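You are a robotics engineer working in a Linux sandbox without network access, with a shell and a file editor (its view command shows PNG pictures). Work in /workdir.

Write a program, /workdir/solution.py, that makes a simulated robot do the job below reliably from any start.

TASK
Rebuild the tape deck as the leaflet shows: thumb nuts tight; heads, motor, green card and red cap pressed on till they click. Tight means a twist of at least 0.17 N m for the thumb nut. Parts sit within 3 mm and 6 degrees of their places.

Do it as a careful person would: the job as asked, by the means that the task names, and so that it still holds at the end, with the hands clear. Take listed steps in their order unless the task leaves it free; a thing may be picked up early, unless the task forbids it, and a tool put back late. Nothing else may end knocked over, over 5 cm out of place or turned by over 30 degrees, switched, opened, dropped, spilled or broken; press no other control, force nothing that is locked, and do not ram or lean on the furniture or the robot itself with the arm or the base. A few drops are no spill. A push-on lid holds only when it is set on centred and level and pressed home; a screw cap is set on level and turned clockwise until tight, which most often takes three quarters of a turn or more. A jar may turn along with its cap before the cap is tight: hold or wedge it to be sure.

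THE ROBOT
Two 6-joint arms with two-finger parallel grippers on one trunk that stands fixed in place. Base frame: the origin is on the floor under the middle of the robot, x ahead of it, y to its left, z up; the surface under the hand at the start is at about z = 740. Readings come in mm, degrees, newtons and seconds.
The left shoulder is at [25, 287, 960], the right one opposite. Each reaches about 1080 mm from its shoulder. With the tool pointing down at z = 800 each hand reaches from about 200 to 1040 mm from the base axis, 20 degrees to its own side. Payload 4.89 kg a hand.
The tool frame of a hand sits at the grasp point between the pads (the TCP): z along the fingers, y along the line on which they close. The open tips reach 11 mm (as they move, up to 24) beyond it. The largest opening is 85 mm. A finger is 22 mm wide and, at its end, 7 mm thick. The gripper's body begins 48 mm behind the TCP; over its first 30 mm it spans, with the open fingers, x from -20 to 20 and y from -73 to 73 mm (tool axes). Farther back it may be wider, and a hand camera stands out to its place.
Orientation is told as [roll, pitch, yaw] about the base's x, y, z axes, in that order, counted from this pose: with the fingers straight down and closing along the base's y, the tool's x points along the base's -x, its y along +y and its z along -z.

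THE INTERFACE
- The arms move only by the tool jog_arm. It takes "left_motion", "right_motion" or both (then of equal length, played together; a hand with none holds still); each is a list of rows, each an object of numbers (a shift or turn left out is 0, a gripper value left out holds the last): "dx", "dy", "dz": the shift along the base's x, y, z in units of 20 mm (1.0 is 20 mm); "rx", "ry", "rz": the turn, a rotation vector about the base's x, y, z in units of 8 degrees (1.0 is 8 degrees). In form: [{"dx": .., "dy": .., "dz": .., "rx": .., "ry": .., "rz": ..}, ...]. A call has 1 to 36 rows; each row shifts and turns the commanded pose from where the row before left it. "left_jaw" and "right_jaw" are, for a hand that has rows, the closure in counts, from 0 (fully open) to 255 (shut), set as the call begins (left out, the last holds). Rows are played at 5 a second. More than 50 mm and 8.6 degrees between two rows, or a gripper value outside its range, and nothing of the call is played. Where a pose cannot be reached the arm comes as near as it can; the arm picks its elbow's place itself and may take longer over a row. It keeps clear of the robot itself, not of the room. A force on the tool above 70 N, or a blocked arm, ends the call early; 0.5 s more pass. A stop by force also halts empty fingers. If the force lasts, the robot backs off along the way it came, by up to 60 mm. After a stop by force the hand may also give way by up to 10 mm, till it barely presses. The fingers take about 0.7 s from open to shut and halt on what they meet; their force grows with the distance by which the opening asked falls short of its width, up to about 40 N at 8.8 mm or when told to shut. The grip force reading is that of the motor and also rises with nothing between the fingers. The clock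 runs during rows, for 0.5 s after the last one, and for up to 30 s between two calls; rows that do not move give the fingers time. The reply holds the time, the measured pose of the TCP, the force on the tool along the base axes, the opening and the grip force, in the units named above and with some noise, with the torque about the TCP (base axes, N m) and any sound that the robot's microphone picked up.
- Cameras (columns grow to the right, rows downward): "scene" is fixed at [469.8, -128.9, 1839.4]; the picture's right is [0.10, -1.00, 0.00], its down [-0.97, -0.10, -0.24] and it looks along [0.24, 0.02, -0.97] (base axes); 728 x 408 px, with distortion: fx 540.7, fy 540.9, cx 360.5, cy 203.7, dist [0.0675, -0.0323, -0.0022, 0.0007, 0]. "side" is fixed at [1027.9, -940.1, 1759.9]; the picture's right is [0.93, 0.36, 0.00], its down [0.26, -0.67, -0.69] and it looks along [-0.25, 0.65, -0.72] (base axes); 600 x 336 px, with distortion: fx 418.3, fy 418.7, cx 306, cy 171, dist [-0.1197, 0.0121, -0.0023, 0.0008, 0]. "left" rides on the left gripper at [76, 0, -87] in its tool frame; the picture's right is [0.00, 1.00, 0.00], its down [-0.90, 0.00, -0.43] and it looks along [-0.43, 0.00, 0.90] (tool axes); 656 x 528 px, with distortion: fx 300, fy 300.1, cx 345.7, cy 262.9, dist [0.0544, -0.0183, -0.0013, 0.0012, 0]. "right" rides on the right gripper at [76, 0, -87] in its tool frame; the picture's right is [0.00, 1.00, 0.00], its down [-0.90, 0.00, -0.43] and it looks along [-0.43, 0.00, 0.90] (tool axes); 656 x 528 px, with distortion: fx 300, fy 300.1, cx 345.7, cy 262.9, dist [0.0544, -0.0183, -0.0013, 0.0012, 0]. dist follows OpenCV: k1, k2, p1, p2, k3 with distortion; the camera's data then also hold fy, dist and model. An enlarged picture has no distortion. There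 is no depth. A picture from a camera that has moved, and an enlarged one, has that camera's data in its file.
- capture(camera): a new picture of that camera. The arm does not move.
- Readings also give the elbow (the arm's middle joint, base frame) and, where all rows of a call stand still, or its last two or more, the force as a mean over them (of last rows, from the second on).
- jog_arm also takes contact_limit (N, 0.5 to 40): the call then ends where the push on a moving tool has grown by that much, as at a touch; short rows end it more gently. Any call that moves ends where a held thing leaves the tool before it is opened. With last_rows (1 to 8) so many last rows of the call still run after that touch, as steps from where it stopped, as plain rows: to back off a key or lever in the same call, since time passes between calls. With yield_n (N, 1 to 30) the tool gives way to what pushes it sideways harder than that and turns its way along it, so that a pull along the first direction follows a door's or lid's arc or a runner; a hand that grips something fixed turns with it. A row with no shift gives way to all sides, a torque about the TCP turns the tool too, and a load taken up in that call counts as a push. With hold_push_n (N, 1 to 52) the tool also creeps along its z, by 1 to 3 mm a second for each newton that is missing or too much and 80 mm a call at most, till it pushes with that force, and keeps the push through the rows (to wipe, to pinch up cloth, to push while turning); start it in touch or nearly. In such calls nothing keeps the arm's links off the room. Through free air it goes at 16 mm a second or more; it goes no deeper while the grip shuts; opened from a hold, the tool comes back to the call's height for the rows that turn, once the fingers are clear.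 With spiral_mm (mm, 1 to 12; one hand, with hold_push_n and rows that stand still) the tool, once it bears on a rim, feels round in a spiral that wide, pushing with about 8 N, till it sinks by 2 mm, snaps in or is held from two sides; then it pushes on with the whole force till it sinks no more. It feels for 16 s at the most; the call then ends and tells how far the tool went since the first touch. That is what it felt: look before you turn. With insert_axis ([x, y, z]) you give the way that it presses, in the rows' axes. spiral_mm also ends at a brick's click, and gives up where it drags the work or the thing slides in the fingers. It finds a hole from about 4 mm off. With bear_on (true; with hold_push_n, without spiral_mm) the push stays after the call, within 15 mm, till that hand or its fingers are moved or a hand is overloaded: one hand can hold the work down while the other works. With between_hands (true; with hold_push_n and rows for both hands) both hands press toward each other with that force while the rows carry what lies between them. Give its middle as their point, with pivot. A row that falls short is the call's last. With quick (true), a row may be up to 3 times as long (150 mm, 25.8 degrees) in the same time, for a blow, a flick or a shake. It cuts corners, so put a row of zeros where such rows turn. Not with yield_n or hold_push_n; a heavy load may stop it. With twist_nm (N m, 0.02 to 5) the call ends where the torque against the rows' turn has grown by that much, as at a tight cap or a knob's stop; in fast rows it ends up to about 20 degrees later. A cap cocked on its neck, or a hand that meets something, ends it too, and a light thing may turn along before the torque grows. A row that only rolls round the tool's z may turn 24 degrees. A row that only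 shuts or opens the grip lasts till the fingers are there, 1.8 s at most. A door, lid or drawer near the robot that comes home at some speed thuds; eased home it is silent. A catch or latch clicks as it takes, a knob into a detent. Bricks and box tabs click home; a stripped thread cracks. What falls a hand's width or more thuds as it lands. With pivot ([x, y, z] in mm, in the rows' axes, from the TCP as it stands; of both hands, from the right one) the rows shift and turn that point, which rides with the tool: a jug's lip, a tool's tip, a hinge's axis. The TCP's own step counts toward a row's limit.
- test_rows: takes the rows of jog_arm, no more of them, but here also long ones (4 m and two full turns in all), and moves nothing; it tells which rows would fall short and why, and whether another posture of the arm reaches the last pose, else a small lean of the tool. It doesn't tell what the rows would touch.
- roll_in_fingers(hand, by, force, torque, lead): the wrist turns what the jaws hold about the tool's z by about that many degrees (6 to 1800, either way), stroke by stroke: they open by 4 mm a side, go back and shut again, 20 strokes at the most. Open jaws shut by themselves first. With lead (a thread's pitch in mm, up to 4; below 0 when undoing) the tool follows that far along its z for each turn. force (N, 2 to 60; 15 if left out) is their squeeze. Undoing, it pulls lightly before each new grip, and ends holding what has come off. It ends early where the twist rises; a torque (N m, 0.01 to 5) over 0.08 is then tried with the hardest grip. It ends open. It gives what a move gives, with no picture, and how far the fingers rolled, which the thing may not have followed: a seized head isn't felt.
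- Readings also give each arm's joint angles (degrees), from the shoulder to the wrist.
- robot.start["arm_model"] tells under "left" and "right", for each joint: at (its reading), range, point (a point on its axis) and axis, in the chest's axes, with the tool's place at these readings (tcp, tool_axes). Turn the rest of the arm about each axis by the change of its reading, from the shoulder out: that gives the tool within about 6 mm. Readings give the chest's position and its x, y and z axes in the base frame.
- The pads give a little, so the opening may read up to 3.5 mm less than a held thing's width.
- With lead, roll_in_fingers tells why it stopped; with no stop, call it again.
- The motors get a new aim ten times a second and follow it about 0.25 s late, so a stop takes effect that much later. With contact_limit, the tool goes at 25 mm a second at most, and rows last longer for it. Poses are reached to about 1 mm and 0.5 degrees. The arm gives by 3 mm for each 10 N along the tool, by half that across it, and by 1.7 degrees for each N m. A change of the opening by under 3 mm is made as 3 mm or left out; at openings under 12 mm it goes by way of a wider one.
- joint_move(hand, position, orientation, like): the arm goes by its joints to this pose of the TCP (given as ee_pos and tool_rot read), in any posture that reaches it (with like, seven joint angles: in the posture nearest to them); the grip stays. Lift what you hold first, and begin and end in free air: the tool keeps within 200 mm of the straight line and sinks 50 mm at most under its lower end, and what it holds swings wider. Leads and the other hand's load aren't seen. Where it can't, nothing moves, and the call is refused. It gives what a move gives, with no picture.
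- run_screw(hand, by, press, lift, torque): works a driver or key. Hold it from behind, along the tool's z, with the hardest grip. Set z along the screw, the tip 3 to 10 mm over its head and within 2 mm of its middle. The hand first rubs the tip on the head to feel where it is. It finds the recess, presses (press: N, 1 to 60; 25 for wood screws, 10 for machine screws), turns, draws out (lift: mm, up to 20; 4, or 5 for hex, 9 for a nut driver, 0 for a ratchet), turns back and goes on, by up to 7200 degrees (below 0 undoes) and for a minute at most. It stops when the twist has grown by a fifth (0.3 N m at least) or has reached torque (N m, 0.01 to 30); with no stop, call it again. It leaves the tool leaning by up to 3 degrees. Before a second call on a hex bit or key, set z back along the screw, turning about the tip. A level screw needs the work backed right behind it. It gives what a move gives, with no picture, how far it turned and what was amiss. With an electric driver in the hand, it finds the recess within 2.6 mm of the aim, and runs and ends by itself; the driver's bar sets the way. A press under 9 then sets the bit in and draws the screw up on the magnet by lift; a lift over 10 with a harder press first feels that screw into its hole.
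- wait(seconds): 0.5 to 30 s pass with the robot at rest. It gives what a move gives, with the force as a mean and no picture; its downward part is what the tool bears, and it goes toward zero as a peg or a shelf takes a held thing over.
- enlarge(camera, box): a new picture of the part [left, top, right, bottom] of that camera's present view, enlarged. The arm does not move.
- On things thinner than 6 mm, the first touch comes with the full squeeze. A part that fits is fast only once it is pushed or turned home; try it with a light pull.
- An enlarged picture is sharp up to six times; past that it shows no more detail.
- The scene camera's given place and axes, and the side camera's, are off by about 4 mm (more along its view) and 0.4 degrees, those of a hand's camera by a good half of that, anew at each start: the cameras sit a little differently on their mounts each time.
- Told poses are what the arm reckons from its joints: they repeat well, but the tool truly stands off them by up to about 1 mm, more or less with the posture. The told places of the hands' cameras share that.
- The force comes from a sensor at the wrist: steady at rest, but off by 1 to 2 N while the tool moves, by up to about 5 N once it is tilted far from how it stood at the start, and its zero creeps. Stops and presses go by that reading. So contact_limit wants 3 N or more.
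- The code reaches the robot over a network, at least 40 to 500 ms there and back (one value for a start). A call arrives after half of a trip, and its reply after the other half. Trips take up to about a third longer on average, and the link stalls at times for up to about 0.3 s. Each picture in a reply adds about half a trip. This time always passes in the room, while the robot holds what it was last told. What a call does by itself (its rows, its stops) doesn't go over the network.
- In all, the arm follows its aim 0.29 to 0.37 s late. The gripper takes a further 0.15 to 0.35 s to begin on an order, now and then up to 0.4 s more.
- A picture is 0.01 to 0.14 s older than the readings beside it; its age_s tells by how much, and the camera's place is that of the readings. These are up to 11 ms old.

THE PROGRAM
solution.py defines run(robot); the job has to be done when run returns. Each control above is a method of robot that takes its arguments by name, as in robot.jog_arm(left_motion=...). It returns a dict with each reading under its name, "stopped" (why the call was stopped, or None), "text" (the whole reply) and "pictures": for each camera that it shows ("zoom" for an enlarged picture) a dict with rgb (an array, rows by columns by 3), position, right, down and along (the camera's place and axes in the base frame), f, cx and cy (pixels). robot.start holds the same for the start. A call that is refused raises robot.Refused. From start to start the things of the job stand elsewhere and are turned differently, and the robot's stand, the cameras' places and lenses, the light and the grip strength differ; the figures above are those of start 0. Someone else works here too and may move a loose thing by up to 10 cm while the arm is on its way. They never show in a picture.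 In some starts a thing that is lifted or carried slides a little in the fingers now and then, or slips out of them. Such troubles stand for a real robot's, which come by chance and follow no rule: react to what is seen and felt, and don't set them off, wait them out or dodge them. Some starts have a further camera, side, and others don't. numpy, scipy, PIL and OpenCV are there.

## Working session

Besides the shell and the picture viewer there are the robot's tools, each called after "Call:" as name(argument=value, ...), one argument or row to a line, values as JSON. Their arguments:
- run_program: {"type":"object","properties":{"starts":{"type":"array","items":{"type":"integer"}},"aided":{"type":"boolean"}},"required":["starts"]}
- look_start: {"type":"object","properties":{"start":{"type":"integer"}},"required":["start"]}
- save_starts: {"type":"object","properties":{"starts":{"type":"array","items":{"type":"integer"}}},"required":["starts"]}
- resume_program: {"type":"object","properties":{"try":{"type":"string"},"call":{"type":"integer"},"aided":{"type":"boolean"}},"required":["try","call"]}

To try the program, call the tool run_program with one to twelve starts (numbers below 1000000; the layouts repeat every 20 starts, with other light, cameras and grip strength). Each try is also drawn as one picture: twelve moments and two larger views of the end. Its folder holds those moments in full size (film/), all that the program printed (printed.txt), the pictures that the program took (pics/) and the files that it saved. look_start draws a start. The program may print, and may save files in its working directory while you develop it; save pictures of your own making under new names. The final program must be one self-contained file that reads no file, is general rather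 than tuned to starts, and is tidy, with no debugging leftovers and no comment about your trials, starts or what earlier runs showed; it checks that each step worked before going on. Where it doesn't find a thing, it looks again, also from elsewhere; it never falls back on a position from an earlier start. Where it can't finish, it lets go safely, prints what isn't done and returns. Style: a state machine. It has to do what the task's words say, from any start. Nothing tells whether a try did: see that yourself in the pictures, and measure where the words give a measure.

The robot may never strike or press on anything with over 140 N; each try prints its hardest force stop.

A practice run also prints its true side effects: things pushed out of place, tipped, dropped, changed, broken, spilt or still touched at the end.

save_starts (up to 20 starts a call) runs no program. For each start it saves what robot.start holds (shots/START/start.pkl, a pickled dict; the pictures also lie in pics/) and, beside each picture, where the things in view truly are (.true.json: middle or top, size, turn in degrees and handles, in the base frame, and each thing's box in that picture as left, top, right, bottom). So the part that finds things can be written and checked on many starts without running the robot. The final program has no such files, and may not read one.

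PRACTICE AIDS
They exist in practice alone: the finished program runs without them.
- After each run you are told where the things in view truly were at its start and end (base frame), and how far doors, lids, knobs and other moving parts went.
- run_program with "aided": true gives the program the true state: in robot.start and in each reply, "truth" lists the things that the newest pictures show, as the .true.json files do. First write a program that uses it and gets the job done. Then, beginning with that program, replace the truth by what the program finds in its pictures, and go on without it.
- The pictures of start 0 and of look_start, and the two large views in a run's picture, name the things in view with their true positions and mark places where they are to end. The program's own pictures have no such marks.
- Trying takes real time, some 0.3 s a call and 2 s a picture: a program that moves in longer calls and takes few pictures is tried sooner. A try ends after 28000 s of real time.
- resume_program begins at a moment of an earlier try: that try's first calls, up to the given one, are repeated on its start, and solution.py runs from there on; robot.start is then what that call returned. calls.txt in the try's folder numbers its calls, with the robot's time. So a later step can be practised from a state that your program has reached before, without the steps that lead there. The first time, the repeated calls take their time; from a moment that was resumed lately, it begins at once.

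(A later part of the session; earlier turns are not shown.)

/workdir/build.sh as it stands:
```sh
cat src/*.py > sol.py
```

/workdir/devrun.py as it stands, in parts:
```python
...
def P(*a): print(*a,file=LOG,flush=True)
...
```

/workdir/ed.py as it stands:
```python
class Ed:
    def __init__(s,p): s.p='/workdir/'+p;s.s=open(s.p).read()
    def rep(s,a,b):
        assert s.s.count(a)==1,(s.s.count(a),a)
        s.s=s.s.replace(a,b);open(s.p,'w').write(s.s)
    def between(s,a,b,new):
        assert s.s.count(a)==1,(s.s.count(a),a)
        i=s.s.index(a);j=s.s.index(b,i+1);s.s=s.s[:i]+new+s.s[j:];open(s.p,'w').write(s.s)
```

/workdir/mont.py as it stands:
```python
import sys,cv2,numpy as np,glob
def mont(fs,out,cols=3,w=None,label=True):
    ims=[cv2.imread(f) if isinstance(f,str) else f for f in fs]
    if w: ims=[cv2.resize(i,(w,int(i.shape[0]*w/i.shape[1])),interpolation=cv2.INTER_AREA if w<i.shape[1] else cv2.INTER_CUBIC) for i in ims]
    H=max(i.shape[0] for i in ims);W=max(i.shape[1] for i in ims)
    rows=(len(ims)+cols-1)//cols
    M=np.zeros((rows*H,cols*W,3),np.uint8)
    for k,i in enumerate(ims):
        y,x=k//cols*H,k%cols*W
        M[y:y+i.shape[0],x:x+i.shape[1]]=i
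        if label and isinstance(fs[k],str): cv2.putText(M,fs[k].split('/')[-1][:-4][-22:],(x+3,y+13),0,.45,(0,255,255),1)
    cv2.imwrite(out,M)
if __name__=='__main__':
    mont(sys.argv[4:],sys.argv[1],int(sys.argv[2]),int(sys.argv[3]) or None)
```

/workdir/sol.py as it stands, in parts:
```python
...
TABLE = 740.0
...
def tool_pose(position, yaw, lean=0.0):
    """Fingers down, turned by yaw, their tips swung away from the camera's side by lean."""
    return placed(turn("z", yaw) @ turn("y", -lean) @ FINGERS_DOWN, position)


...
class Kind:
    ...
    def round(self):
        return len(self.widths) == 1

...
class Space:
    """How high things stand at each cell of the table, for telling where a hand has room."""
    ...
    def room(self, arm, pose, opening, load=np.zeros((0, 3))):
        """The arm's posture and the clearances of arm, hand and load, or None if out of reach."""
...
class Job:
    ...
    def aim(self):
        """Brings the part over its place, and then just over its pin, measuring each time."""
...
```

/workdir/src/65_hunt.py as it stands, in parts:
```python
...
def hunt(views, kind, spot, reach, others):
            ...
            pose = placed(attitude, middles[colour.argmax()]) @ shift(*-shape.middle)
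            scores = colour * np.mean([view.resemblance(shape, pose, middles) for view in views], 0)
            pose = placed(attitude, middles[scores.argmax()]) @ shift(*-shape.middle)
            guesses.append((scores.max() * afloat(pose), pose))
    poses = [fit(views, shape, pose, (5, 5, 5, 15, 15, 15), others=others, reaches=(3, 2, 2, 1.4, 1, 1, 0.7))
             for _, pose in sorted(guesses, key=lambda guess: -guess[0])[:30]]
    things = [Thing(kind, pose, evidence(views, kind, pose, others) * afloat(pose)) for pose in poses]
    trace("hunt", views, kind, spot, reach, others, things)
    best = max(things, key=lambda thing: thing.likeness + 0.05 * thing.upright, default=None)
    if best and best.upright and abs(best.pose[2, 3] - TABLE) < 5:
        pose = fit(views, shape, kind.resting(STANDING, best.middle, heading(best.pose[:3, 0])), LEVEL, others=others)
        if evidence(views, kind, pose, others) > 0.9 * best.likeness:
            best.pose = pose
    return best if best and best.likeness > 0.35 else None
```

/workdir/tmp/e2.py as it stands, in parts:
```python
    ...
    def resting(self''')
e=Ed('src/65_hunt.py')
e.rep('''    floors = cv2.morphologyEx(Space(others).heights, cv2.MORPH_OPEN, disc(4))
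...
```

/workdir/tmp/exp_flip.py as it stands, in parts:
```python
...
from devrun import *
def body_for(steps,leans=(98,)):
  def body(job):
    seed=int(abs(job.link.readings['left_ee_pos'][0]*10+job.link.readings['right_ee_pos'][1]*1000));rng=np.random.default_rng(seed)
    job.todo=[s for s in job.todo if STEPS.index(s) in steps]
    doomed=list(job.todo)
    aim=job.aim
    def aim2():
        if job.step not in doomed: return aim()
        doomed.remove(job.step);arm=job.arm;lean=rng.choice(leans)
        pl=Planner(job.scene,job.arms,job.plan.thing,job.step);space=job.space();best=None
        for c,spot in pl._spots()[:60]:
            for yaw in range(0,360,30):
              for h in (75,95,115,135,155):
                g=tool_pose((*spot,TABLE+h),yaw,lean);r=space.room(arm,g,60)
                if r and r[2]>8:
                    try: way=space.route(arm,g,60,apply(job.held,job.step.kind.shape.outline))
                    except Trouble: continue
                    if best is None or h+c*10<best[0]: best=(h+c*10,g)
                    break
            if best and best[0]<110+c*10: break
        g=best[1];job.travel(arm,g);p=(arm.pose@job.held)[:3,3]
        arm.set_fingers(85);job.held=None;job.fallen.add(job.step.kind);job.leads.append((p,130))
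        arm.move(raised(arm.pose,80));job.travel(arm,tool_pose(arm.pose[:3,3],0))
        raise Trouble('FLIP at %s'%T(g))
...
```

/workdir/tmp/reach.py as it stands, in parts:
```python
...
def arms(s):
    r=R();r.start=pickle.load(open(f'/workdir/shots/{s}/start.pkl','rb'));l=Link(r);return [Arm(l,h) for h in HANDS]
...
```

Call:
run_program(
  starts=[68,69,70],
)

```text
start 68: the program ran to its end; ended at 130 s after 62 calls; force stops 0; side effects: td lower is still touched; picture: runs/029_start68/film.png
truly, at the start (base frame, mm): deck chassis middle [688.0, 76.0, 779.0], turned -87.0 degrees; dull drum half middle [835.0, 463.0, 752.0], turned -24.0 degrees; shiny drum half middle [884.0, -264.0, 751.0], turned 48.0 degrees; large cam gear middle [501.0, 397.0, 749.0], turned -31.0 degrees; reel table middle [637.0, -298.0, 751.0], turned -70.0 degrees; reel table middle [627.0, 282.0, 751.0], turned -99.0 degrees; idler gear middle [770.0, -120.0, 748.0], turned -67.0 degrees; small gear middle [697.0, 298.0, 748.0], turned -79.0 degrees; guide roller middle [556.0, -167.0, 750.0], turned -17.0 degrees; guide roller middle [836.0, 7.0, 750.0], turned 69.0 degrees; pinch roller middle [589.0, -143.0, 751.0], turned -83.0 degrees; bridge bar middle [549.0, 133.0, 744.0], turned -85.0 degrees; roller cap middle [502.0, 263.0, 745.0], turned -20.0 degrees; loading motor middle [783.0, -373.0, 752.0], turned 65.0 degrees; erase head middle [693.0, 350.0, 747.0], turned -134.0 degrees; audio head middle [491.0, 139.0, 748.0], turned -40.0 degrees
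truly, at the end (base frame, mm): deck chassis middle [688.0, 76.0, 779.0], turned -87.0 degrees; dull drum half middle [834.0, 463.0, 847.0], turned -24.0 degrees; shiny drum half middle [884.0, -264.0, 751.0], turned 48.0 degrees; large cam gear middle [501.0, 397.0, 749.0], turned -31.0 degrees; reel table middle [637.0, -298.0, 751.0], turned -70.0 degrees; reel table middle [627.0, 282.0, 751.0], turned -99.0 degrees; idler gear middle [770.0, -120.0, 748.0], turned -67.0 degrees; small gear middle [697.0, 298.0, 748.0], turned -79.0 degrees; guide roller middle [556.0, -167.0, 750.0], turned -17.0 degrees; guide roller middle [836.0, 7.0, 750.0], turned 69.0 degrees; pinch roller middle [589.0, -143.0, 751.0], turned -83.0 degrees; bridge bar middle [549.0, 133.0, 744.0], turned -85.0 degrees; roller cap middle [502.0, 263.0, 745.0], turned -20.0 degrees; loading motor middle [783.0, -373.0, 752.0], turned 65.0 degrees; erase head middle [693.0, 350.0, 747.0], turned -134.0 degrees; audio head middle [491.0, 139.0, 748.0], turned -40.0 degrees
Traceback (most recent call last):
  File "/workdir/devrun.py", line 105, in main
    body(job) if body else job.run()
    ~~~~^^^^^
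  File "/workdir/tmp/exp_flip.py", line 34, in body
    job.run()
    ~~~~~~~^^
  File "/workdir/sol.py", line 1371, in run
    state = state()
  File "/workdir/tmp/exp_flip.py", line 23, in aim2
    g=best[1];job.travel(arm,g);p=(arm.pose@job.held)[:3,3]
      ~~~~^^^
TypeError: 'NoneType' object is not subscriptable

start 69: the program ran to its end; ended at 199 s after 96 calls; force stops 0; side effects: td lower is still touched; picture: runs/029_start69/film.png
truly, at the start (base frame, mm): deck chassis middle [736.0, -113.0, 779.0], turned -88.0 degrees; dull drum half middle [936.0, 295.0, 752.0], turned 160.0 degrees; shiny drum half middle [775.0, -312.0, 751.0], turned -84.0 degrees; large cam gear middle [567.0, 117.0, 749.0], turned -165.0 degrees; reel table middle [855.0, -398.0, 751.0], turned 100.0 degrees; reel table middle [530.0, -117.0, 751.0], turned -122.0 degrees; idler gear middle [648.0, -414.0, 748.0], turned 131.0 degrees; small gear middle [895.0, 203.0, 748.0], turned -55.0 degrees; guide roller middle [847.0, -316.0, 750.0], turned -45.0 degrees; guide roller middle [758.0, 192.0, 750.0], turned 19.0 degrees; pinch roller middle [882.0, -99.0, 751.0], turned 132.0 degrees; bridge bar middle [599.0, -131.0, 744.0], turned -86.0 degrees; roller cap middle [819.0, 82.0, 745.0], turned -166.0 degrees; loading motor middle [538.0, -228.0, 752.0], turned 125.0 degrees; erase head middle [544.0, -15.0, 747.0], turned -141.0 degrees; audio head middle [670.0, -326.0, 748.0], turned 28.0 degrees
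truly, at the end (base frame, mm): deck chassis middle [736.0, -113.0, 779.0], turned -88.0 degrees; dull drum half middle [925.0, 300.0, 847.0], turned -130.0 degrees; shiny drum half middle [775.0, -312.0, 751.0], turned -84.0 degrees; large cam gear middle [567.0, 117.0, 749.0], turned -165.0 degrees; reel table middle [855.0, -398.0, 751.0], turned 100.0 degrees; reel table middle [530.0, -117.0, 751.0], turned -122.0 degrees; idler gear middle [648.0, -414.0, 748.0], turned 131.0 degrees; small gear middle [895.0, 203.0, 748.0], turned -55.0 degrees; guide roller middle [847.0, -316.0, 750.0], turned -45.0 degrees; guide roller middle [758.0, 192.0, 750.0], turned 19.0 degrees; pinch roller middle [882.0, -99.0, 751.0], turned 132.0 degrees; bridge bar middle [599.0, -131.0, 744.0], turned -86.0 degrees; roller cap middle [819.0, 82.0, 745.0], turned -166.0 degrees; loading motor middle [538.0, -228.0, 752.0], turned 125.0 degrees; erase head middle [544.0, -15.0, 747.0], turned -141.0 degrees; audio head middle [670.0, -326.0, 748.0], turned 28.0 degrees
Traceback (most recent call last):
  File "/workdir/devrun.py", line 105, in main
    body(job) if body else job.run()
    ~~~~^^^^^
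  File "/workdir/tmp/exp_flip.py", line 34, in body
    job.run()
    ~~~~~~~^^
  File "/workdir/sol.py", line 1371, in run
    state = state()
  File "/workdir/tmp/exp_flip.py", line 23, in aim2
    g=best[1];job.travel(arm,g);p=(arm.pose@job.held)[:3,3]
      ~~~~^^^
TypeError: 'NoneType' object is not subscriptable

start 70: the program ran to its end; ended at 118 s after 61 calls; force stops 0; side effects: td lower is still touched; picture: runs/029_start70/film.png
truly, at the start (base frame, mm): deck chassis middle [723.0, -21.0, 779.0], turned -79.0 degrees; dull drum half middle [677.0, 205.0, 752.0], turned -118.0 degrees; shiny drum half middle [526.0, -484.0, 751.0], turned 67.0 degrees; large cam gear middle [545.0, 223.0, 749.0], turned -107.0 degrees; reel table middle [577.0, -308.0, 751.0], turned 98.0 degrees; reel table middle [625.0, 339.0, 751.0], turned -110.0 degrees; idler gear middle [631.0, -471.0, 748.0], turned -77.0 degrees; small gear middle [816.0, 301.0, 748.0], turned 161.0 degrees; guide roller middle [670.0, -399.0, 750.0], turned 129.0 degrees; guide roller middle [809.0, 173.0, 750.0], turned -23.0 degrees; pinch roller middle [815.0, -440.0, 751.0], turned 69.0 degrees; bridge bar middle [536.0, 43.0, 744.0], turned -90.0 degrees; roller cap middle [817.0, 253.0, 745.0], turned 129.0 degrees; loading motor middle [605.0, -247.0, 752.0], turned -79.0 degrees; erase head middle [478.0, -44.0, 747.0], turned -19.0 degrees; audio head middle [660.0, -276.0, 748.0], turned -37.0 degrees
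truly, at the end (base frame, mm): deck chassis middle [723.0, -21.0, 779.0], turned -79.0 degrees; dull drum half middle [676.0, 206.0, 848.0], turned -118.0 degrees; shiny drum half middle [526.0, -484.0, 751.0], turned 67.0 degrees; large cam gear middle [545.0, 223.0, 749.0], turned -107.0 degrees; reel table middle [577.0, -308.0, 751.0], turned 98.0 degrees; reel table middle [625.0, 339.0, 751.0], turned -110.0 degrees; idler gear middle [631.0, -471.0, 748.0], turned -77.0 degrees; small gear middle [816.0, 301.0, 748.0], turned 161.0 degrees; guide roller middle [670.0, -399.0, 750.0], turned 129.0 degrees; guide roller middle [809.0, 173.0, 750.0], turned -23.0 degrees; pinch roller middle [815.0, -440.0, 751.0], turned 69.0 degrees; bridge bar middle [536.0, 43.0, 744.0], turned -90.0 degrees; roller cap middle [817.0, 253.0, 745.0], turned 129.0 degrees; loading motor middle [605.0, -247.0, 752.0], turned -79.0 degrees; erase head middle [478.0, -44.0, 747.0], turned -19.0 degrees; audio head middle [660.0, -276.0, 748.0], turned -37.0 degrees
Traceback (most recent call last):
  File "/workdir/devrun.py", line 105, in main
    body(job) if body else job.run()
    ~~~~^^^^^
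  File "/workdir/tmp/exp_flip.py", line 34, in body
    job.run()
    ~~~~~~~^^
  File "/workdir/sol.py", line 1371, in run
    state = state()
  File "/workdir/tmp/exp_flip.py", line 23, in aim2
    g=best[1];job.travel(arm,g);p=(arm.pose@job.held)[:3,3]
      ~~~~^^^
TypeError: 'NoneType' object is not subscriptable
```

```bash
cd /workdir && cat tmp/reach.py reach.py 2>/dev/null | head -30; cat > tmp/t1.py <<'EOF'
import sys,time,pickle;sys.path[:0]=['/workdir','/workdir/tmp']
import devrun
from sol import *
from reach import arms
A=arms(0);sp=Space([]);arm=A[0]
for lean in (80,88,98,110):
  for h in (75,115,155,200):
    print(lean,h,[(yaw,round(r[2])) for yaw in range(0,360,30) for r in [sp.room(arm,tool_pose((800,300,TABLE+h),yaw,lean),60)] if r])
EOF
python3 tmp/t1.py
```

```text
import sys,pickle,json,glob;sys.path.insert(0,'/workdir')
from sol import *
class R: pass
def arms(s):
    r=R();r.start=pickle.load(open(f'/workdir/shots/{s}/start.pkl','rb'));l=Link(r);return [Arm(l,h) for h in HANDS]
def truth(s):
    out={}
    for f in glob.glob(f'/workdir/shots/{s}/pics/*.true.json'):
        J=json.load(open(f));J=J['things'] if isinstance(J,dict) else J
        for t in J: out[(t['name'],tuple(t['centre']))]=t
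    return list(out.values())
if __name__=='__main__':
  import sol;sol.LONGEST_STRETCH=816.9
  for s in range(20):
    A=arms(s);th=truth(s);c=[t for t in th if t['name']=='deck chassis'][0]
    D=placed(turn('z',c['yaw']),(*c['centre'][:2],764))
    def L(p): return min(np.hypot(np.sqrt(distance(p,a.base)**2-134**2)-100,p[2]+242-960) for a in A)
    worst=max((L(apply(D,(*st.place[:2],st.place[2]+st.kind.hold+23))),L(apply(D,(*st.place[:2],max(70,st.pin_top+16)+st.kind.hold+23))),st.kind.name) for st in STEPS)
    far=[(t['name'][:8],t['tilt'],int(L([*t['centre'][:2],870]))) for t in th if L([*t['centre'][:2],870])>805]
    print(s,len(th),'place %.0f hover %.0f %s'%worst,far)
  a=A[0];print(a.posture(a.pose),a.reading('joint angles'),a.reading('elbow'));a=A[1];print(a.posture(a.pose),a.reading('joint angles'),a.reading('elbow'))
80 75 [(0, -33), (30, -32), (330, -32)]
80 115 [(0, 7), (30, 8), (330, 8)]
80 155 [(0, 47), (30, 48), (330, 48)]
80 200 [(0, 92), (30, 93), (330, 93)]
88 75 [(0, -68), (30, -68), (330, -68)]
88 115 [(0, -28), (30, -28), (330, -28)]
88 155 [(0, 12), (30, 12), (330, 12)]
88 200 [(0, 57), (30, 57), (330, 57)]
98 75 [(0, -110), (30, -109), (330, -109)]
98 115 [(0, -70), (30, -69), (330, -69)]
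98 155 [(0, -30), (30, -29), (330, -29)]
98 200 [(0, 15), (30, 16), (330, 16)]
110 75 [(0, -154), (30, -150), (330, -149)]
110 115 [(0, -114), (30, -110), (330, -109)]
110 155 [(0, -74), (30, -70), (330, -69)]
110 200 [(0, -29), (30, -25), (270, 55), (330, -24)]
```

```bash
cd /workdir && cat > tmp/t1.py <<'EOF'
import sys,time,pickle;sys.path[:0]=['/workdir','/workdir/tmp']
import devrun
from sol import *
from reach import arms
A=arms(0);sp=Space([]);arm=A[0]
for spot in ((800,300),(600,200),(550,400)):
 for lean in (98,110,125,-100,-115):
    out=[]
    for yaw in range(0,360,20):
      for h in range(60,300,20):
        r=sp.room(arm,tool_pose((*spot,TABLE+h),yaw,lean),60)
        if r and r[2]>8: out.append((yaw,h));break
    print(spot,lean,out)
EOF
python3 tmp/t1.py; grep -n -B7 "no hand can take the \(white\|dull\|large\)" runs/028_start6[235]/log.txt | grep -E "==|hunt" | cut -c1-200 | head -40
```

```text
(800, 300) 98 [(0, 200), (20, 200), (40, 200), (260, 140), (320, 200), (340, 200)]
(800, 300) 110 [(0, 240), (20, 240), (40, 240), (320, 240), (340, 240)]
(800, 300) 125 [(20, 280), (40, 280), (60, 240), (280, 220), (300, 240), (320, 280), (340, 280)]
(800, 300) -100 [(80, 120), (140, 200), (220, 200)]
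(800, 300) -115 [(100, 180), (120, 220), (140, 240), (160, 260), (200, 260), (220, 260), (240, 220)]
(600, 200) 98 [(0, 200), (20, 200), (100, 140), (260, 140), (320, 200), (340, 200)]
(600, 200) 110 [(0, 240), (20, 240), (40, 220), (80, 160), (100, 160), (120, 160), (220, 160), (240, 160), (260, 160), (320, 240), (340, 240)]
(600, 200) 125 [(0, 280), (20, 280), (40, 260), (60, 220), (80, 220), (100, 220), (120, 220), (200, 220), (220, 220), (240, 220), (260, 220), (280, 200), (300, 260), (320, 280), (340, 280)]
(600, 200) -100 [(20, 120), (40, 120), (60, 120), (80, 120), (140, 200), (200, 200), (280, 120), (300, 120)]
(600, 200) -115 [(20, 180), (40, 180), (60, 180), (80, 180), (120, 220), (140, 260), (200, 260), (220, 240), (260, 180), (280, 180), (300, 180)]
(550, 400) 98 [(0, 200), (20, 200), (40, 200), (280, 140), (340, 200)]
(550, 400) 110 [(0, 240), (20, 240), (40, 240), (60, 220), (100, 160), (120, 160), (140, 160), (240, 160), (260, 160), (280, 160), (340, 240)]
(550, 400) 125 [(0, 280), (40, 280), (60, 260), (80, 200), (100, 220), (120, 220), (140, 220), (160, 220), (220, 220), (240, 220), (260, 220), (280, 220), (300, 220), (320, 240), (340, 280)]
(550, 400) -100 [(0, 120), (20, 120), (40, 120), (60, 120), (80, 120), (100, 120), (160, 200), (220, 200), (300, 120), (320, 120), (340, 120)]
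(550, 400) -115 [(0, 180), (20, 180), (40, 180), (60, 180), (80, 180), (100, 180), (120, 180), (160, 240), (180, 260), (220, 260), (240, 220), (280, 180), (300, 180), (320, 180), (340, 180)]
runs/028_start62/log.txt-38-== recover [dull drum half] call 80 t=147 real=123
runs/028_start62/log.txt-39-== search [dull drum half] call 82 t=149 real=124
runs/028_start62/log.txt-41-  #19 hunt [867.  98. 756.] [ 0.46  0.02 -0.89] 0.68 | [894. -26. 806.] [ 1.   -0.02 -0.03] 0.45 | [895. -22. 800.] [ 1.    0.01 -0.  ] 0.39
runs/028_start62/log.txt-42-== choose [dull drum half] call 90 t=166 real=186
runs/028_start62/log.txt-43-== inspect [dull drum half] call 90 t=166 real=186
runs/028_start62/log.txt-44-  #22 hunt [867.  98. 756.] [ 0.44  0.03 -0.9 ] 0.62 | [866.  98. 761.] [ 0.59  0.31 -0.75] 0.29 | [865. 100. 763.] [ 0.59  0.27 -0.76] 0.28
runs/028_start62/log.txt-46-== recover [dull drum half] call 96 t=210 real=217
runs/028_start62/log.txt-47-== search [dull drum half] call 96 t=210 real=217
runs/028_start62/log.txt-49-== choose [dull drum half] call 98 t=221 real=223
runs/028_start62/log.txt-50-== inspect [dull drum half] call 98 t=221 real=223
runs/028_start62/log.txt-51-  #26 hunt [867.  98. 756.] [ 0.44  0.03 -0.9 ] 0.62 | [867.  98. 760.] [ 0.57  0.32 -0.76] 0.30 | [866.  98. 760.] [ 0.6  -0.26 -0.76] 0.26
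runs/028_start62/log.txt-53-== recover [dull drum half] call 104 t=233 real=238
runs/028_start62/log.txt-54-== search [dull drum half] call 104 t=233 real=238
runs/028_start62/log.txt-56-== choose [dull drum half] call 106 t=243 real=244
runs/028_start62/log.txt-57-== inspect [dull drum half] call 106 t=243 real=244
runs/028_start62/log.txt-58-  #30 hunt [867.  98. 756.] [ 0.47  0.03 -0.88] 0.63 | [885. 102. 805.] [-0.81 -0.03 -0.59] 0.30 | [864. 101. 761.] [ 0.33  0.04 -0.94] 0.30
runs/028_start63/log.txt-598-== recover [large cam gear] call 723 t=1824 real=1871
runs/028_start63/log.txt-599-== search [large cam gear] call 723 t=1824 real=1871
runs/028_start63/log.txt-601-  #261 hunt [978. 119. 803.] [-0.89  0.3  -0.34] 0.47 | [983. 127. 790.] [ 0.83 -0.02  0.56] 0.46 | [995. 119. 799.] [ 0.91 -0.23  0.35] 0.45
runs/028_start63/log.txt-602-== choose [large cam gear] call 731 t=1840 real=1943
runs/028_start63/log.txt-603-== inspect [large cam gear] call 731 t=1840 real=1943
runs/028_start63/log.txt-604-  #264 hunt [1010.  152.  803.] [ 0.81 -0.59 -0.02] 0.42 | [1019.  151.  795.] [ 0.87 -0.01 -0.5 ] 0.42 | [994. 161. 803.] [-0.72  0.63 -0.29] 0.40
runs/028_start65/log.txt-483-== recover [white reel table] call 607 t=1270 real=1176
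runs/028_start65/log.txt-484-== search [white reel table] call 609 t=1273 real=1178
runs/028_start65/log.txt-486-  #201 hunt [ 863. -415.  750.] [-0.02 -0.01 -1.  ] 0.62 | [ 864. -414.  766.] [0.03 0.   1.  ] 0.46 | [ 864. -416.  749.] [ 0.14 -0.36 -0.92] 0.37
runs/028_start65/log.txt-487-== choose [white reel table] call 617 t=1290 real=1249
runs/028_start65/log.txt-488-== inspect [white reel table] call 617 t=1290 real=1249
runs/028_start65/log.txt-489-  #204 hunt [ 863. -414.  751.] [-0.  0. -1.] 0.56 | [ 863. -414.  767.] [-0.    0.01  1.  ] 0.44
runs/028_start65/log.txt-491-== recover [white reel table] call 623 t=1337 real=1291
runs/028_start65/log.txt-492-== search [white reel table] call 623 t=1337 real=1291
runs/028_start65/log.txt-494-== choose [white reel table] call 626 t=1361 real=1303
runs/028_start65/log.txt-495-== inspect [white reel table] call 626 t=1361 real=1303
runs/028_start65/log.txt-496-  #208 hunt [ 863. -414.  750.] [-0.  0. -1.] 0.56 | [ 864. -414.  767.] [ 0. -0.  1.] 0.44
runs/028_start65/log.txt-498-== recover [white reel table] call 633 t=1384 real=1328
runs/028_start65/log.txt-499-== search [white reel table] call 633 t=1384 real=1328
runs/028_start65/log.txt-501-== choose [white reel table] call 636 t=1407 real=1339
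runs/028_start65/log.txt-502-== inspect [white reel table] call 636 t=1407 real=1339
runs/028_start65/log.txt-503-  #212 hunt [ 863. -414.  751.] [ 0.   -0.01 -1.  ] 0.55 | [ 863. -414.  767.] [-0.  0.  1.] 0.44
runs/028_start65/log.txt-505-== recover [white reel table] call 643 t=1429 real=1365
runs/028_start65/log.txt-506-== search [white reel table] call 643 t=1429 real=1365
```

```bash
cd /workdir && sed -i 's/for h in (75,95,115,135,155):/for h in (110,120,135,155,180):/; s/best\[0\]<110+c\*10/best[0]<125+c*10/; s/leans=(98,)/leans=(-102,)/' tmp/exp_flip.py && python3 - <<'EOF'
import sys;sys.path.insert(0,'/workdir')
from ed import Ed
e=Ed('src/65_hunt.py');e.rep("thing.likeness + 0.05 * thing.upright","thing.likeness * (1.06 if thing.upright else 1)")
e=Ed('tmp/exp_flip.py');e.rep("        g=best[1];","        if not best: P('no flip');return aim()\n        g=best[1];")
EOF
sh build.sh
```

```text
(no output)
```

Call:
run_program(
  starts=[68,69,70],
)

```text
start 68: the program ran to its end; ended at 1006 s after 377 calls; force stops 0; side effects: none; picture: runs/030_start68/film.png
truly, at the start (base frame, mm): deck chassis middle [688.0, 76.0, 779.0], turned -87.0 degrees; dull drum half middle [835.0, 463.0, 752.0], turned -24.0 degrees; shiny drum half middle [884.0, -264.0, 751.0], turned 48.0 degrees; large cam gear middle [501.0, 397.0, 749.0], turned -31.0 degrees; reel table middle [637.0, -298.0, 751.0], turned -70.0 degrees; reel table middle [627.0, 282.0, 751.0], turned -99.0 degrees; idler gear middle [770.0, -120.0, 748.0], turned -67.0 degrees; small gear middle [697.0, 298.0, 748.0], turned -79.0 degrees; guide roller middle [556.0, -167.0, 750.0], turned -17.0 degrees; guide roller middle [836.0, 7.0, 750.0], turned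 69.0 degrees; pinch roller middle [589.0, -143.0, 751.0], turned -83.0 degrees; bridge bar middle [549.0, 133.0, 744.0], turned -85.0 degrees; roller cap middle [502.0, 263.0, 745.0], turned -20.0 degrees; loading motor middle [783.0, -373.0, 752.0], turned 65.0 degrees; erase head middle [693.0, 350.0, 747.0], turned -134.0 degrees; audio head middle [491.0, 139.0, 748.0], turned -40.0 degrees
truly, at the end (base frame, mm): deck chassis middle [688.0, 76.0, 779.0], turned -87.0 degrees; dull drum half middle [723.0, 108.0, 782.0], turned 17.0 degrees; shiny drum half middle [723.0, 108.0, 795.0], turned 81.0 degrees; large cam gear middle [635.0, -25.0, 775.0], turned 47.0 degrees; reel table middle [629.0, 140.0, 777.0], turned -44.0 degrees; reel table middle [633.0, 49.0, 777.0], turned -63.0 degrees; idler gear middle [631.0, 94.0, 774.0], turned -4.0 degrees; small gear middle [676.0, -29.0, 774.0], turned -44.0 degrees; guide roller middle [556.0, -167.0, 750.0], turned -17.0 degrees; guide roller middle [836.0, 7.0, 750.0], turned 69.0 degrees; pinch roller middle [589.0, -143.0, 751.0], turned -83.0 degrees; bridge bar middle [549.0, 133.0, 744.0], turned -85.0 degrees; roller cap middle [502.0, 263.0, 745.0], turned -20.0 degrees; loading motor middle [783.0, -373.0, 752.0], turned 65.0 degrees; erase head middle [693.0, 350.0, 747.0], turned -134.0 degrees; audio head middle [491.0, 139.0, 748.0], turned -40.0 degrees
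The tape deck is rebuilt.

start 69: the program ran to its end; ended at 1352 s after 640 calls; force stops 0; side effects: none; picture: runs/030_start69/film.png
truly, at the start (base frame, mm): deck chassis middle [736.0, -113.0, 779.0], turned -88.0 degrees; dull drum half middle [936.0, 295.0, 752.0], turned 160.0 degrees; shiny drum half middle [775.0, -312.0, 751.0], turned -84.0 degrees; large cam gear middle [567.0, 117.0, 749.0], turned -165.0 degrees; reel table middle [855.0, -398.0, 751.0], turned 100.0 degrees; reel table middle [530.0, -117.0, 751.0], turned -122.0 degrees; idler gear middle [648.0, -414.0, 748.0], turned 131.0 degrees; small gear middle [895.0, 203.0, 748.0], turned -55.0 degrees; guide roller middle [847.0, -316.0, 750.0], turned -45.0 degrees; guide roller middle [758.0, 192.0, 750.0], turned 19.0 degrees; pinch roller middle [882.0, -99.0, 751.0], turned 132.0 degrees; bridge bar middle [599.0, -131.0, 744.0], turned -86.0 degrees; roller cap middle [819.0, 82.0, 745.0], turned -166.0 degrees; loading motor middle [538.0, -228.0, 752.0], turned 125.0 degrees; erase head middle [544.0, -15.0, 747.0], turned -141.0 degrees; audio head middle [670.0, -326.0, 748.0], turned 28.0 degrees
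truly, at the end (base frame, mm): deck chassis middle [736.0, -113.0, 779.0], turned -88.0 degrees; dull drum half middle [771.0, -82.0, 782.0], turned 58.0 degrees; shiny drum half middle [739.0, -472.0, 751.0], turned 164.0 degrees; large cam gear middle [682.0, -213.0, 775.0], turned 56.0 degrees; reel table middle [678.0, -49.0, 777.0], turned 51.0 degrees; reel table middle [681.0, -139.0, 777.0], turned 36.0 degrees; idler gear middle [680.0, -94.0, 774.0], turned -56.0 degrees; small gear middle [723.0, -217.0, 774.0], turned 21.0 degrees; guide roller middle [847.0, -316.0, 750.0], turned -45.0 degrees; guide roller middle [758.0, 192.0, 750.0], turned 19.0 degrees; pinch roller middle [882.0, -99.0, 751.0], turned 132.0 degrees; bridge bar middle [599.0, -131.0, 744.0], turned -86.0 degrees; roller cap middle [819.0, 82.0, 745.0], turned -166.0 degrees; loading motor middle [538.0, -228.0, 752.0], turned 125.0 degrees; erase head middle [544.0, -15.0, 747.0], turned -141.0 degrees; audio head middle [670.0, -326.0, 748.0], turned 28.0 degrees
Stopped, because there is no shiny drum half that a hand can take.
Not mounted: shiny drum half, black reel table, idler gear, white reel table, small gear, large cam gear
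The tape deck is rebuilt.

start 70: the program ran to its end; ended at 1019 s after 424 calls; force stops 0; side effects: none; picture: runs/030_start70/film.png
truly, at the start (base frame, mm): deck chassis middle [723.0, -21.0, 779.0], turned -79.0 degrees; dull drum half middle [677.0, 205.0, 752.0], turned -118.0 degrees; shiny drum half middle [526.0, -484.0, 751.0], turned 67.0 degrees; large cam gear middle [545.0, 223.0, 749.0], turned -107.0 degrees; reel table middle [577.0, -308.0, 751.0], turned 98.0 degrees; reel table middle [625.0, 339.0, 751.0], turned -110.0 degrees; idler gear middle [631.0, -471.0, 748.0], turned -77.0 degrees; small gear middle [816.0, 301.0, 748.0], turned 161.0 degrees; guide roller middle [670.0, -399.0, 750.0], turned 129.0 degrees; guide roller middle [809.0, 173.0, 750.0], turned -23.0 degrees; pinch roller middle [815.0, -440.0, 751.0], turned 69.0 degrees; bridge bar middle [536.0, 43.0, 744.0], turned -90.0 degrees; roller cap middle [817.0, 253.0, 745.0], turned 129.0 degrees; loading motor middle [605.0, -247.0, 752.0], turned -79.0 degrees; erase head middle [478.0, -44.0, 747.0], turned -19.0 degrees; audio head middle [660.0, -276.0, 748.0], turned -37.0 degrees
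truly, at the end (base frame, mm): deck chassis middle [723.0, -21.0, 779.0], turned -78.0 degrees; dull drum half middle [752.0, 15.0, 782.0], turned 143.0 degrees; shiny drum half middle [753.0, 15.0, 795.0], turned 83.0 degrees; large cam gear middle [686.0, -129.0, 775.0], turned 71.0 degrees; reel table middle [655.0, 33.0, 777.0], turned -153.0 degrees; reel table middle [673.0, -56.0, 777.0], turned -37.0 degrees; idler gear middle [664.0, -11.0, 774.0], turned 132.0 degrees; small gear middle [727.0, -127.0, 774.0], turned -56.0 degrees; guide roller middle [670.0, -399.0, 750.0], turned 129.0 degrees; guide roller middle [809.0, 173.0, 750.0], turned -23.0 degrees; pinch roller middle [815.0, -440.0, 751.0], turned 69.0 degrees; bridge bar middle [536.0, 43.0, 744.0], turned -90.0 degrees; roller cap middle [817.0, 253.0, 745.0], turned 129.0 degrees; loading motor middle [605.0, -247.0, 752.0], turned -79.0 degrees; erase head middle [478.0, -44.0, 747.0], turned -19.0 degrees; audio head middle [660.0, -276.0, 748.0], turned -38.0 degrees
The tape deck is rebuilt.
```

```bash
cd /workdir && for s in 68 69 70; do echo "--- $s"; grep -E "TROUBLE|GAVE|no flip|hunt|plan.*aside|== survey|DOUBT" runs/030_start$s/log.txt | sed -e 's/ open [0-9.]* grip.*//' | cut -c1-125; done
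```

```text
--- 68
== survey [dull drum half] call 0 t=0 real=0
  TROUBLE FLIP at (800,375,875 y-90 l78)
  #14 hunt [791. 468. 751.] [-0.02  0.01  1.  ] 0.84 | [791. 468. 741.] [ 0.   -0.01 -1.  ] 0.67 | [790. 467. 745.] [-0.3  -0
  #17 hunt [791. 468. 752.] [-0.01  0.01  1.  ] 0.80 | [791. 468. 741.] [ 0.01 -0.01 -1.  ] 0.60 | [792. 467. 746.] [0.02 0.1
no flip
  TROUBLE FLIP at (600,375,875 y-180 l78)
  #40 hunt [623. 380. 754.] [-0.54 -0.49 -0.68] 0.38 | [623. 379. 750.] [-0.47 -0.39 -0.79] 0.34 | [624. 378. 747.] [-0.39 -0
  #43 hunt [624. 380. 755.] [-0.56 -0.52 -0.65] 0.36 | [623. 379. 750.] [-0.5  -0.35 -0.79] 0.33 | [631. 385. 762.] [0.51 0.3
  plan right 6.3 w48 (622,378,771 y43 l-40) (600,359,769 y-90 l45) aside
  #48 hunt [598. 363. 751.] [0.01 0.   1.  ] 0.50 | [598. 361. 737.] [ 0.14 -0.01 -0.99] 0.35 | [598. 363. 747.] [0.08 0.15 0
  TROUBLE FLIP at (725,-125,875 y120 l78)
  #62 hunt [ 740. -150.  748.] [-0.01  0.    1.  ] 0.62 | [ 740. -151.  740.] [ 0.01 -0.22 -0.98] 0.40 | [ 741. -151.  746.] 
  TROUBLE FLIP at (625,-275,875 y120 l78)
  #76 hunt [ 650. -317.  765.] [ 0.33 -0.61  0.72] 0.38 | [ 644. -307.  750.] [-0.25  0.55 -0.8 ] 0.36 | [ 649. -315.  765.] 
  #79 hunt [ 644. -307.  753.] [-0.33  0.61 -0.72] 0.42 | [ 649. -317.  765.] [ 0.33 -0.61  0.72] 0.36 | [ 649. -316.  767.] 
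  plan right 9.5 w48 (643,-303,769 y-61 l-46) (591,-250,769 y-0 l45) aside
  #84 hunt [ 578. -251.  751.] [0.   0.01 1.  ] 0.54 | [ 578. -252.  736.] [-0.01 -0.   -1.  ] 0.41 | [ 578. -252.  748.] [ 0
  TROUBLE FLIP at (650,275,875 y-150 l78)
  #98 hunt [672. 299. 748.] [0.01 0.01 1.  ] 0.68 | [671. 299. 745.] [-0.55  0.05  0.83] 0.38 | [673. 300. 745.] [0.38 0.33 0
  TROUBLE FLIP at (600,375,875 y-180 l78)
  #112 hunt [595. 381. 749.] [ 0.01 -0.   -1.  ] 0.57 | [595. 381. 761.] [-0.  0.  1.] 0.44
  plan left 10.1 w52 (598,368,760 y-74 l66) (584,375,772 y-0 l-53) aside
  #117 hunt [583. 374. 749.] [-0.01 -0.    1.  ] 0.62 | [583. 374. 746.] [ 0.16 -0.11  0.98] 0.38 | [583. 375. 746.] [-0.19  
--- 69
== survey [dull drum half] call 0 t=0 real=0
  TROUBLE FLIP at (700,275,875 y-120 l78)
  #14 hunt [748. 348. 752.] [-0.   -0.01  1.  ] 0.77 | [748. 348. 742.] [ 0.    0.01 -1.  ] 0.56
  TROUBLE FLIP at (750,-400,875 y90 l78)
  #28 hunt 
  TROUBLE there is no shiny drum half that a hand can take
== survey [shiny drum half] call 113 t=238 real=197
  #32 hunt 
  #36 hunt 
  #40 hunt 
  #44 hunt 
  #48 hunt 
  TROUBLE there is no shiny drum half that a hand can take
== survey [shiny drum half] call 186 t=378 real=302
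  #52 hunt 
  #56 hunt 
  #60 hunt 
  #64 hunt 
  #68 hunt 
  TROUBLE there is no shiny drum half that a hand can take
== survey [shiny drum half] call 259 t=515 real=393
  #72 hunt 
  #76 hunt 
  #80 hunt 
  #84 hunt 
  #88 hunt 
  TROUBLE there is no shiny drum half that a hand can take
== survey [shiny drum half] call 332 t=654 real=484
  #92 hunt 
  #96 hunt 
  #100 hunt 
  #104 hunt 
  #108 hunt 
  #112 hunt 
  TROUBLE there is no shiny drum half that a hand can take
GAVE UP shiny drum half
  TROUBLE FLIP at (575,-350,875 y-180 l78)
  #118 hunt [ 517. -350.  751.] [-0. -0.  1.] 0.51 | [ 510. -353.  760.] [ 0.94  0.07 -0.32] 0.26 | [ 509. -350.  763.] [ 0.9
  TROUBLE FLIP at (625,-400,875 y90 l78)
  #132 hunt [ 624. -380.  748.] [ 0. -0. -1.] 0.57 | [ 624. -380.  760.] [0.   0.02 1.  ] 0.44
  plan right 8.7 w38 (627,-394,762 y-75 l63) (582,-375,769 y-0 l-49) aside
  #137 hunt [ 581. -376.  748.] [-0. -0.  1.] 0.62 | [ 580. -376.  740.] [-0.12 -0.16 -0.98] 0.41 | [ 580. -376.  746.] [-0.3
  TROUBLE FLIP at (775,-350,875 y90 l78)
  #151 hunt [ 775. -414.  751.] [0. 0. 1.] 0.59 | [ 775. -416.  739.] [-0.03 -0.25 -0.97] 0.34 | [ 776. -420.  759.] [-0.41  
  plan left 2.3 w13 (895,203,770 y-0 l-0) (675,225,770 y-0 l-0) aside
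no flip
  TROUBLE FLIP at (600,-400,875 y-180 l78)
  #177 hunt [ 612. -392.  749.] [-0.01  0.01 -1.  ] 0.56 | [ 612. -392.  761.] [ 0. -0.  1.] 0.44 | [ 612. -393.  755.] [-0.2
  plan right 9.8 w52 (601,-398,760 y-152 l66) (584,-400,772 y-0 l-53) aside
  #182 hunt [ 591. -399.  749.] [-0.01  0.    1.  ] 0.57 | [ 591. -400.  740.] [-0.07 -0.09 -0.99] 0.39 | [ 592. -399.  746.]
--- 70
== survey [dull drum half] call 0 t=0 real=0
  TROUBLE the fingers missed the dull drum half
  TROUBLE FLIP at (675,200,875 y-120 l78)
  #16 hunt [618. 112. 767.] [-0.11  0.56  0.82] 0.85 | [619. 106. 759.] [ 0.11 -0.56 -0.82] 0.71 | [621. 108. 759.] [ 0.51 -0
  plan left 2.3 w23 (615,124,794 y-78 l-20) (655,200,781 y0 l15) aside
  #21 hunt [651. 200. 752.] [-0.01 -0.    1.  ] 0.70 | [651. 200. 742.] [ 0.01  0.01 -1.  ] 0.54 | [649. 201. 750.] [-0.28 -0
  TROUBLE there is no shiny drum half that a hand can take
== survey [shiny drum half] call 120 t=264 real=206
  TROUBLE FLIP at (750,-350,875 y90 l78)
  #35 hunt [ 745. -189.  751.] [-0.  0.  1.] 0.84 | [ 744. -187.  752.] [-0.25  0.21 -0.95] 0.47 | [ 744. -188.  756.] [-0.22
  TROUBLE FLIP at (650,200,875 y-150 l78)
  #49 hunt [630. 197. 751.] [ 0.01 -0.   -1.  ] 0.44 | [630. 198. 767.] [-0.01  0.    1.  ] 0.35 | [627. 198. 767.] [-0.17  0
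  plan left 9.7 w48 (643,201,764 y15 l66) (631,200,771 y0 l-53) aside
  #54 hunt [630. 198. 750.] [ 0. -0.  1.] 0.45 | [632. 198. 747.] [0.19 0.14 0.97] 0.26 | [631. 199. 740.] [ 0.02  0.3  -0.95
  TROUBLE FLIP at (625,-475,875 y-180 l78)
  #68 hunt [ 652. -477.  748.] [-0.01  0.    1.  ] 0.66 | [ 652. -477.  738.] [-0.02  0.04 -1.  ] 0.53
  #71 hunt [ 652. -477.  748.] [-0.   -0.01  1.  ] 0.55 | [ 652. -478.  746.] [ 0.01 -0.32  0.95] 0.36 | [ 654. -477.  741.] 
  TROUBLE FLIP at (550,-325,875 y-180 l78)
  #85 hunt [ 626. -296.  751.] [-0. -0.  1.] 0.54 | [ 627. -291.  759.] [-0.3  -0.91 -0.28] 0.23 | [ 627. -296.  751.] [-0.3 
  TROUBLE FLIP at (725,200,875 y-120 l78)
  #99 hunt [740. 230. 748.] [-0.01 -0.01  1.  ] 0.59 | [740. 229. 745.] [ 0.07 -0.33  0.94] 0.38 | [741. 229. 745.] [-0.24 -0
  TROUBLE FLIP at (625,175,875 y-150 l78)
  #113 hunt [629. 178. 749.] [-0.  0. -1.] 0.53 | [629. 178. 761.] [ 0. -0.  1.] 0.43
  plan left 10.0 w52 (629,191,760 y90 l66) (609,175,772 y-0 l-53) aside
  #118 hunt [612. 175. 749.] [-0.  0.  1.] 0.55 | [613. 175. 739.] [ 0.1   0.01 -0.99] 0.35 | [612. 176. 742.] [-0.22  0.07 -
```

```bash
cd /workdir && grep -n -A12 "FLIP at (750,-400" runs/030_start69/log.txt | cut -c1-700; echo; grep -n -B14 -A3 "there is no shiny" runs/030_start70/log.txt | cut -c1-900; sed -n 1,22p runs/030_start70/log.txt | cut -c1-900;  grep -n -B6 -A3 "fingers missed" runs/030_start70/log.txt | cut -c1-300
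```

```text
62:  TROUBLE FLIP at (750,-400,875 y90 l78) open 85.1 grip 0 F [-0.5, -0.2, -0.4] M [0.03, -0.06, 0.0] stop=None []
63-== recover [shiny drum half] call 105 t=221 real=184
64-== search [shiny drum half] call 105 t=221 real=184
65-  #27 [('thumb nut', 0.96), ('pinch rol', 0.81), ('thumb nut', 0.94), ('guide rol', 0.89), ('white ree', 0.85), ('audio hea_', 0.73), ('idler gea', 0.71), ('unknown t', 0.0)]
66-  #28 hunt 
67-== choose [shiny drum half] call 113 t=238 real=197
68-== search [shiny drum half] call 113 t=238 real=197
69-  TROUBLE there is no shiny drum half that a hand can take open 85.1 grip 0 F [-0.1, -0.6, -0.1] M [0.1, -0.04, 0.03] stop=None ['1.78 times; it has an f, cx and cy of its own']
70-== recover [shiny drum half] call 113 t=238 real=197
71-== survey [shiny drum half] call 113 t=238 real=197
72-   [('thumb nut', [931.0, -410.0], 0.96), ('small gea', [896.0, 202.0], 0.78), ('pinch rol', [881.0, -98.0], 0.81), ('thumb nut', [862.0, -568.0], 0.93), ('guide rol', [846.0, -315.0], 0.94), ('white ree', [856.0, -398.0], 0.8), ('red cap', [818.0, 81.0], 0.84), ('thumb nut', [812.0, 256.0], 0.9), ('guide rol', [758.0, 192.0], 0.92), ('motor_', [758.0, -474.0], 0.45), ('green car_', [698.0, 133.0], 0.77), ('audio hea_', [670.0, -325.0], 0.94), ('idler gea', [648.0, -414.0], 0.87), ('bridge ba', [598.0, -131.0], 0.93), ('large cam', [567.0, 117.0], 0.77), ('erase hea_', [544.0, -14.0], 0.87), ('motor_', [537.0, -227.0], 0.87), ('black ree', [530.0, -116.0], 0.76), ('unknown t', [732.0, -47
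73-== choose [shiny drum half] call 145 t=276 real=237
74-== search [shiny drum half] call 145 t=276 real=237

62-  #27 held [ 0.12  0.45 38.3 ] change [-0.01 -0.01  0.    0.   -0.    0.  ] support 0.88
63-  #28 deck change [-0.03 -0.16  0.    0.   -0.   -0.03] support 0.84
64-== lower [dull drum half] call 111 t=247 real=188
65-   entry off [-0.03  0.31 51.59  0.22  0.04 -0.06] open 24.0 grip 37 F [0.9, -0.1, -1.1] M [-0.01, 0.12, 0.03] stop=None []
66-   lowered off [-0.13  0.11 18.59  0.22  0.04 -0.06] open 24.0 grip 37 F [-0.3, 0.2, -1.3] M [-0.04, 0.02, 0.01] stop=stopped in row 11 (left hand): the force on the tool changed by as much as was asked; the commanded pose now lies on the row's line, as far along as the tool got []
67-   wiggled off [-0.53 -0.39 -0.41  0.16 -0.15 -0.06] open 24.0 grip 36 F [1.6, -0.9, 6.9] M [0.01, 0.06, 0.0] stop=None []
68-== release [dull drum half] call 115 t=258 real=199
69-  #29 pre [ 0.18 -0.1  -0.4 ] support 0.81
70-== check [dull drum half] call 118 t=262 real=204
71-  #30 deck change [-0.28  0.06 -0.    0.   -0.    0.03] support 0.88
72-  #31 rise *-0.4:0.76 -0.3:0.76 0.5:0.71 11.6:0.25
73-== next_step [dull drum half] call 119 t=262 real=205
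74-== choose [shiny drum half] call 119 t=262 real=205
75-== search [shiny drum half] call 119 t=262 real=205
76:  TROUBLE there is no shiny drum half that a hand can take open 32.0 grip 0 F [0.4, 0.0, -0.6] M [-0.03, 0.07, 0.02] stop=None ['3.27 times; it has an f, cx and cy of its own']
77-== recover [shiny drum half] call 119 t=262 real=205
78-== survey [shiny drum half] call 120 t=264 real=206
79-   [('red cap', [816.0, 254.0], 0.79), ('pinch rol', [815.0, -441.0], 0.94), ('guide rol', [809.0, 174.0], 0.97), ('small gea', [816.0, 301.0], 0.72), ('thumb nut', [691.0, 367.0], 1.0), ('guide rol', [669.0, -399.0], 0.99), ('audio hea_', [659.0, -276.0], 0.87), ('idler gea', [630.0, -471.0], 0.72), ('black ree', [625.0, 339.0], 0.73), ('motor_', [604.0, -247.0], 0.88), ('white ree', [576.0, -308.0], 0.85), ('bridge ba', [535.0, 43.0], 0.93), ('large cam', [545.0, 223.0], 0.81), ('thumb nut', [528.0, -152.0], 0.96), ('shiny dru', [525.0, -484.0], 0.69), ('thumb nut', [479.0, -400.0], 0.9), ('erase hea_', [477.0, -44.0], 0.94), ('green car_', [473.0, 37.0], 0.76)]
wall 22:17:00
== survey [dull drum half] call 0 t=0 real=0
  mount right [ 0.04  1.97  0.13  0.24  0.14 -0.11] deck [722.68 -21.19 764.  ] -78.49 support [0.74 0.71 0.81 0.64 0.81]
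     resid [-0.21 -0.04  0.12 -0.    0.   -0.02]
     resid [ 0.12 -0.01  0.38 -0.   -0.    0.02]
     resid [-0.06  0.07 -0.    0.   -0.    0.01]
     resid [ 0.26 -0.07  0.02  0.    0.   -0.09]
     resid [-0.06  0.   -0.07  0.    0.    0.02]
  mount left [ 3.27 -0.63 -4.74  0.14  0.02 -0.06] deck [722.4  -20.97 764.  ] -78.34 support [0.69 0.62 0.75 0.67 0.76]
     resid [-0.07 -0.08  0.12  0.   -0.   -0.  ]
     resid [ 0.01  0.09  0.01 -0.   -0.    0.01]
     resid [-0.03 -0.11 -0.02  0.   -0.    0.01]
     resid [ 0.1   0.03 -0.28  0.    0.   -0.06]
     resid [-0.1   0.09 -0.15  0.    0.    0.05]
   [('red cap', [816.0, 253.0], 0.86), ('pinch rol', [815.0, -440.0], 0.94), ('guide rol', [809.0, 174.0], 0.97), ('small gea', [816.0, 301.0], 0.7), ('thumb nut', [690.0, 367.0], 0.99), ('guide rol', [670.0, -399.0], 0.97), ('dull drum', [678.0, 205.0], 0.91), ('audio hea_', [660.0, -276.0], 0.87), ('idler gea', [631.0, -471.0], 0.73), ('black ree', [624.0, 339.0], 0.74), ('motor_', [605.0, -247.0], 0.9), ('white ree', [576.0, -308.0], 0.84), ('bridge ba', [536.0, 43.0], 0.8), ('large cam', [545.0, 223.0], 0.8), ('thumb nut', [529.0, -152.0], 0.95), ('dull drum', [525.0, -484.0], 0.74), ('thumb nut', [479.0, -400.0], 0.88), ('erase hea_', [477.0, -44.0], 0.94), ('green car_', [473.0, 37.0], 0.76)]
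== choose [dull drum half] call 53 t=100 real=73
== approach [dull drum half] call 53 t=100 real=74
  #11 [('large cam', 0.8), ('dull drum', 0.92)]
== pick [dull drum half] call 55 t=108 real=77
  plan left 0.4 w23 (677,205,778 y-135 l0) (752,16,809 y-18 l0) mounts
   gripped open 0.0 grip 30 F [-0.1, -0.2, -0.4] M [0.02, -0.02, 0.05] stop=None []
  TROUBLE the fingers missed the dull drum half open 0.0 grip 30 F [-0.1, -0.2, -0.4] M [0.02, -0.02, 0.05] stop=None []
16-== choose [dull drum half] call 53 t=100 real=73
17-== approach [dull drum half] call 53 t=100 real=74
18-  #11 [('large cam', 0.8), ('dull drum', 0.92)]
19-== pick [dull drum half] call 55 t=108 real=77
20-  plan left 0.4 w23 (677,205,778 y-135 l0) (752,16,809 y-18 l0) mounts
21-   gripped open 0.0 grip 30 F [-0.1, -0.2, -0.4] M [0.02, -0.02, 0.05] stop=None []
22:  TROUBLE the fingers missed the dull drum half open 0.0 grip 30 F [-0.1, -0.2, -0.4] M [0.02, -0.02, 0.05] stop=None []
23-== recover [dull drum half] call 59 t=117 real=82
24-== search [dull drum half] call 61 t=121 real=83
25-  #12 [('red cap', 0.86), ('guide rol', 0.97), ('small gea', 0.7), ('thumb nut', 0.99), ('black ree', 0.74), ('bridge ba', 0.8), ('large cam', 0.8), ('dull drum', 0.89)]
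```

```bash
cd /workdir && python3 mont.py tmp/o.png 3 500 runs/030_start69/dbg/027* runs/030_start69/dbg/028* runs/030_start69/dbg/029* runs/030_start69/dbg/030* runs/030_start70/dbg/011* runs/030_start70/dbg/012*; ls runs/030_start70/dbg | head -40 | tr '\n' ' '
```

```text
001_cal.jpg 002_cal.jpg 003_cal.jpg 004_cal.jpg 005_cal.jpg 006_cal.jpg 007_cal.jpg 008_cal.jpg 009_cal.jpg 010_cal.jpg 011_scene.jpg 012_scene.jpg 013_scene.jpg 014_held_dull_drum_half.jpg 015_scene.jpg 016_hunt.jpg 017_hunt.jpg 018_hunt.jpg 019_held_dull_drum_half.jpg 020_held_dull_drum_half.jpg 021_hunt.jpg 022_hunt.jpg 023_hunt.jpg 024_held_dull_drum_half.jpg 025_held_dull_drum_half.jpg 026_deck.jpg 027_held_dull_drum_half.jpg 028_deck.jpg 029_pre.jpg 030_deck.jpg 031_rise_dull_drum_half.jpg 032_scene.jpg 033_held_shiny_drum_half.jpg 034_scene.jpg 035_hunt.jpg 036_hunt.jpg 037_hunt.jpg 038_held_shiny_drum_half.jpg 039_held_shiny_drum_half.jpg 040_deck.jpg 
```

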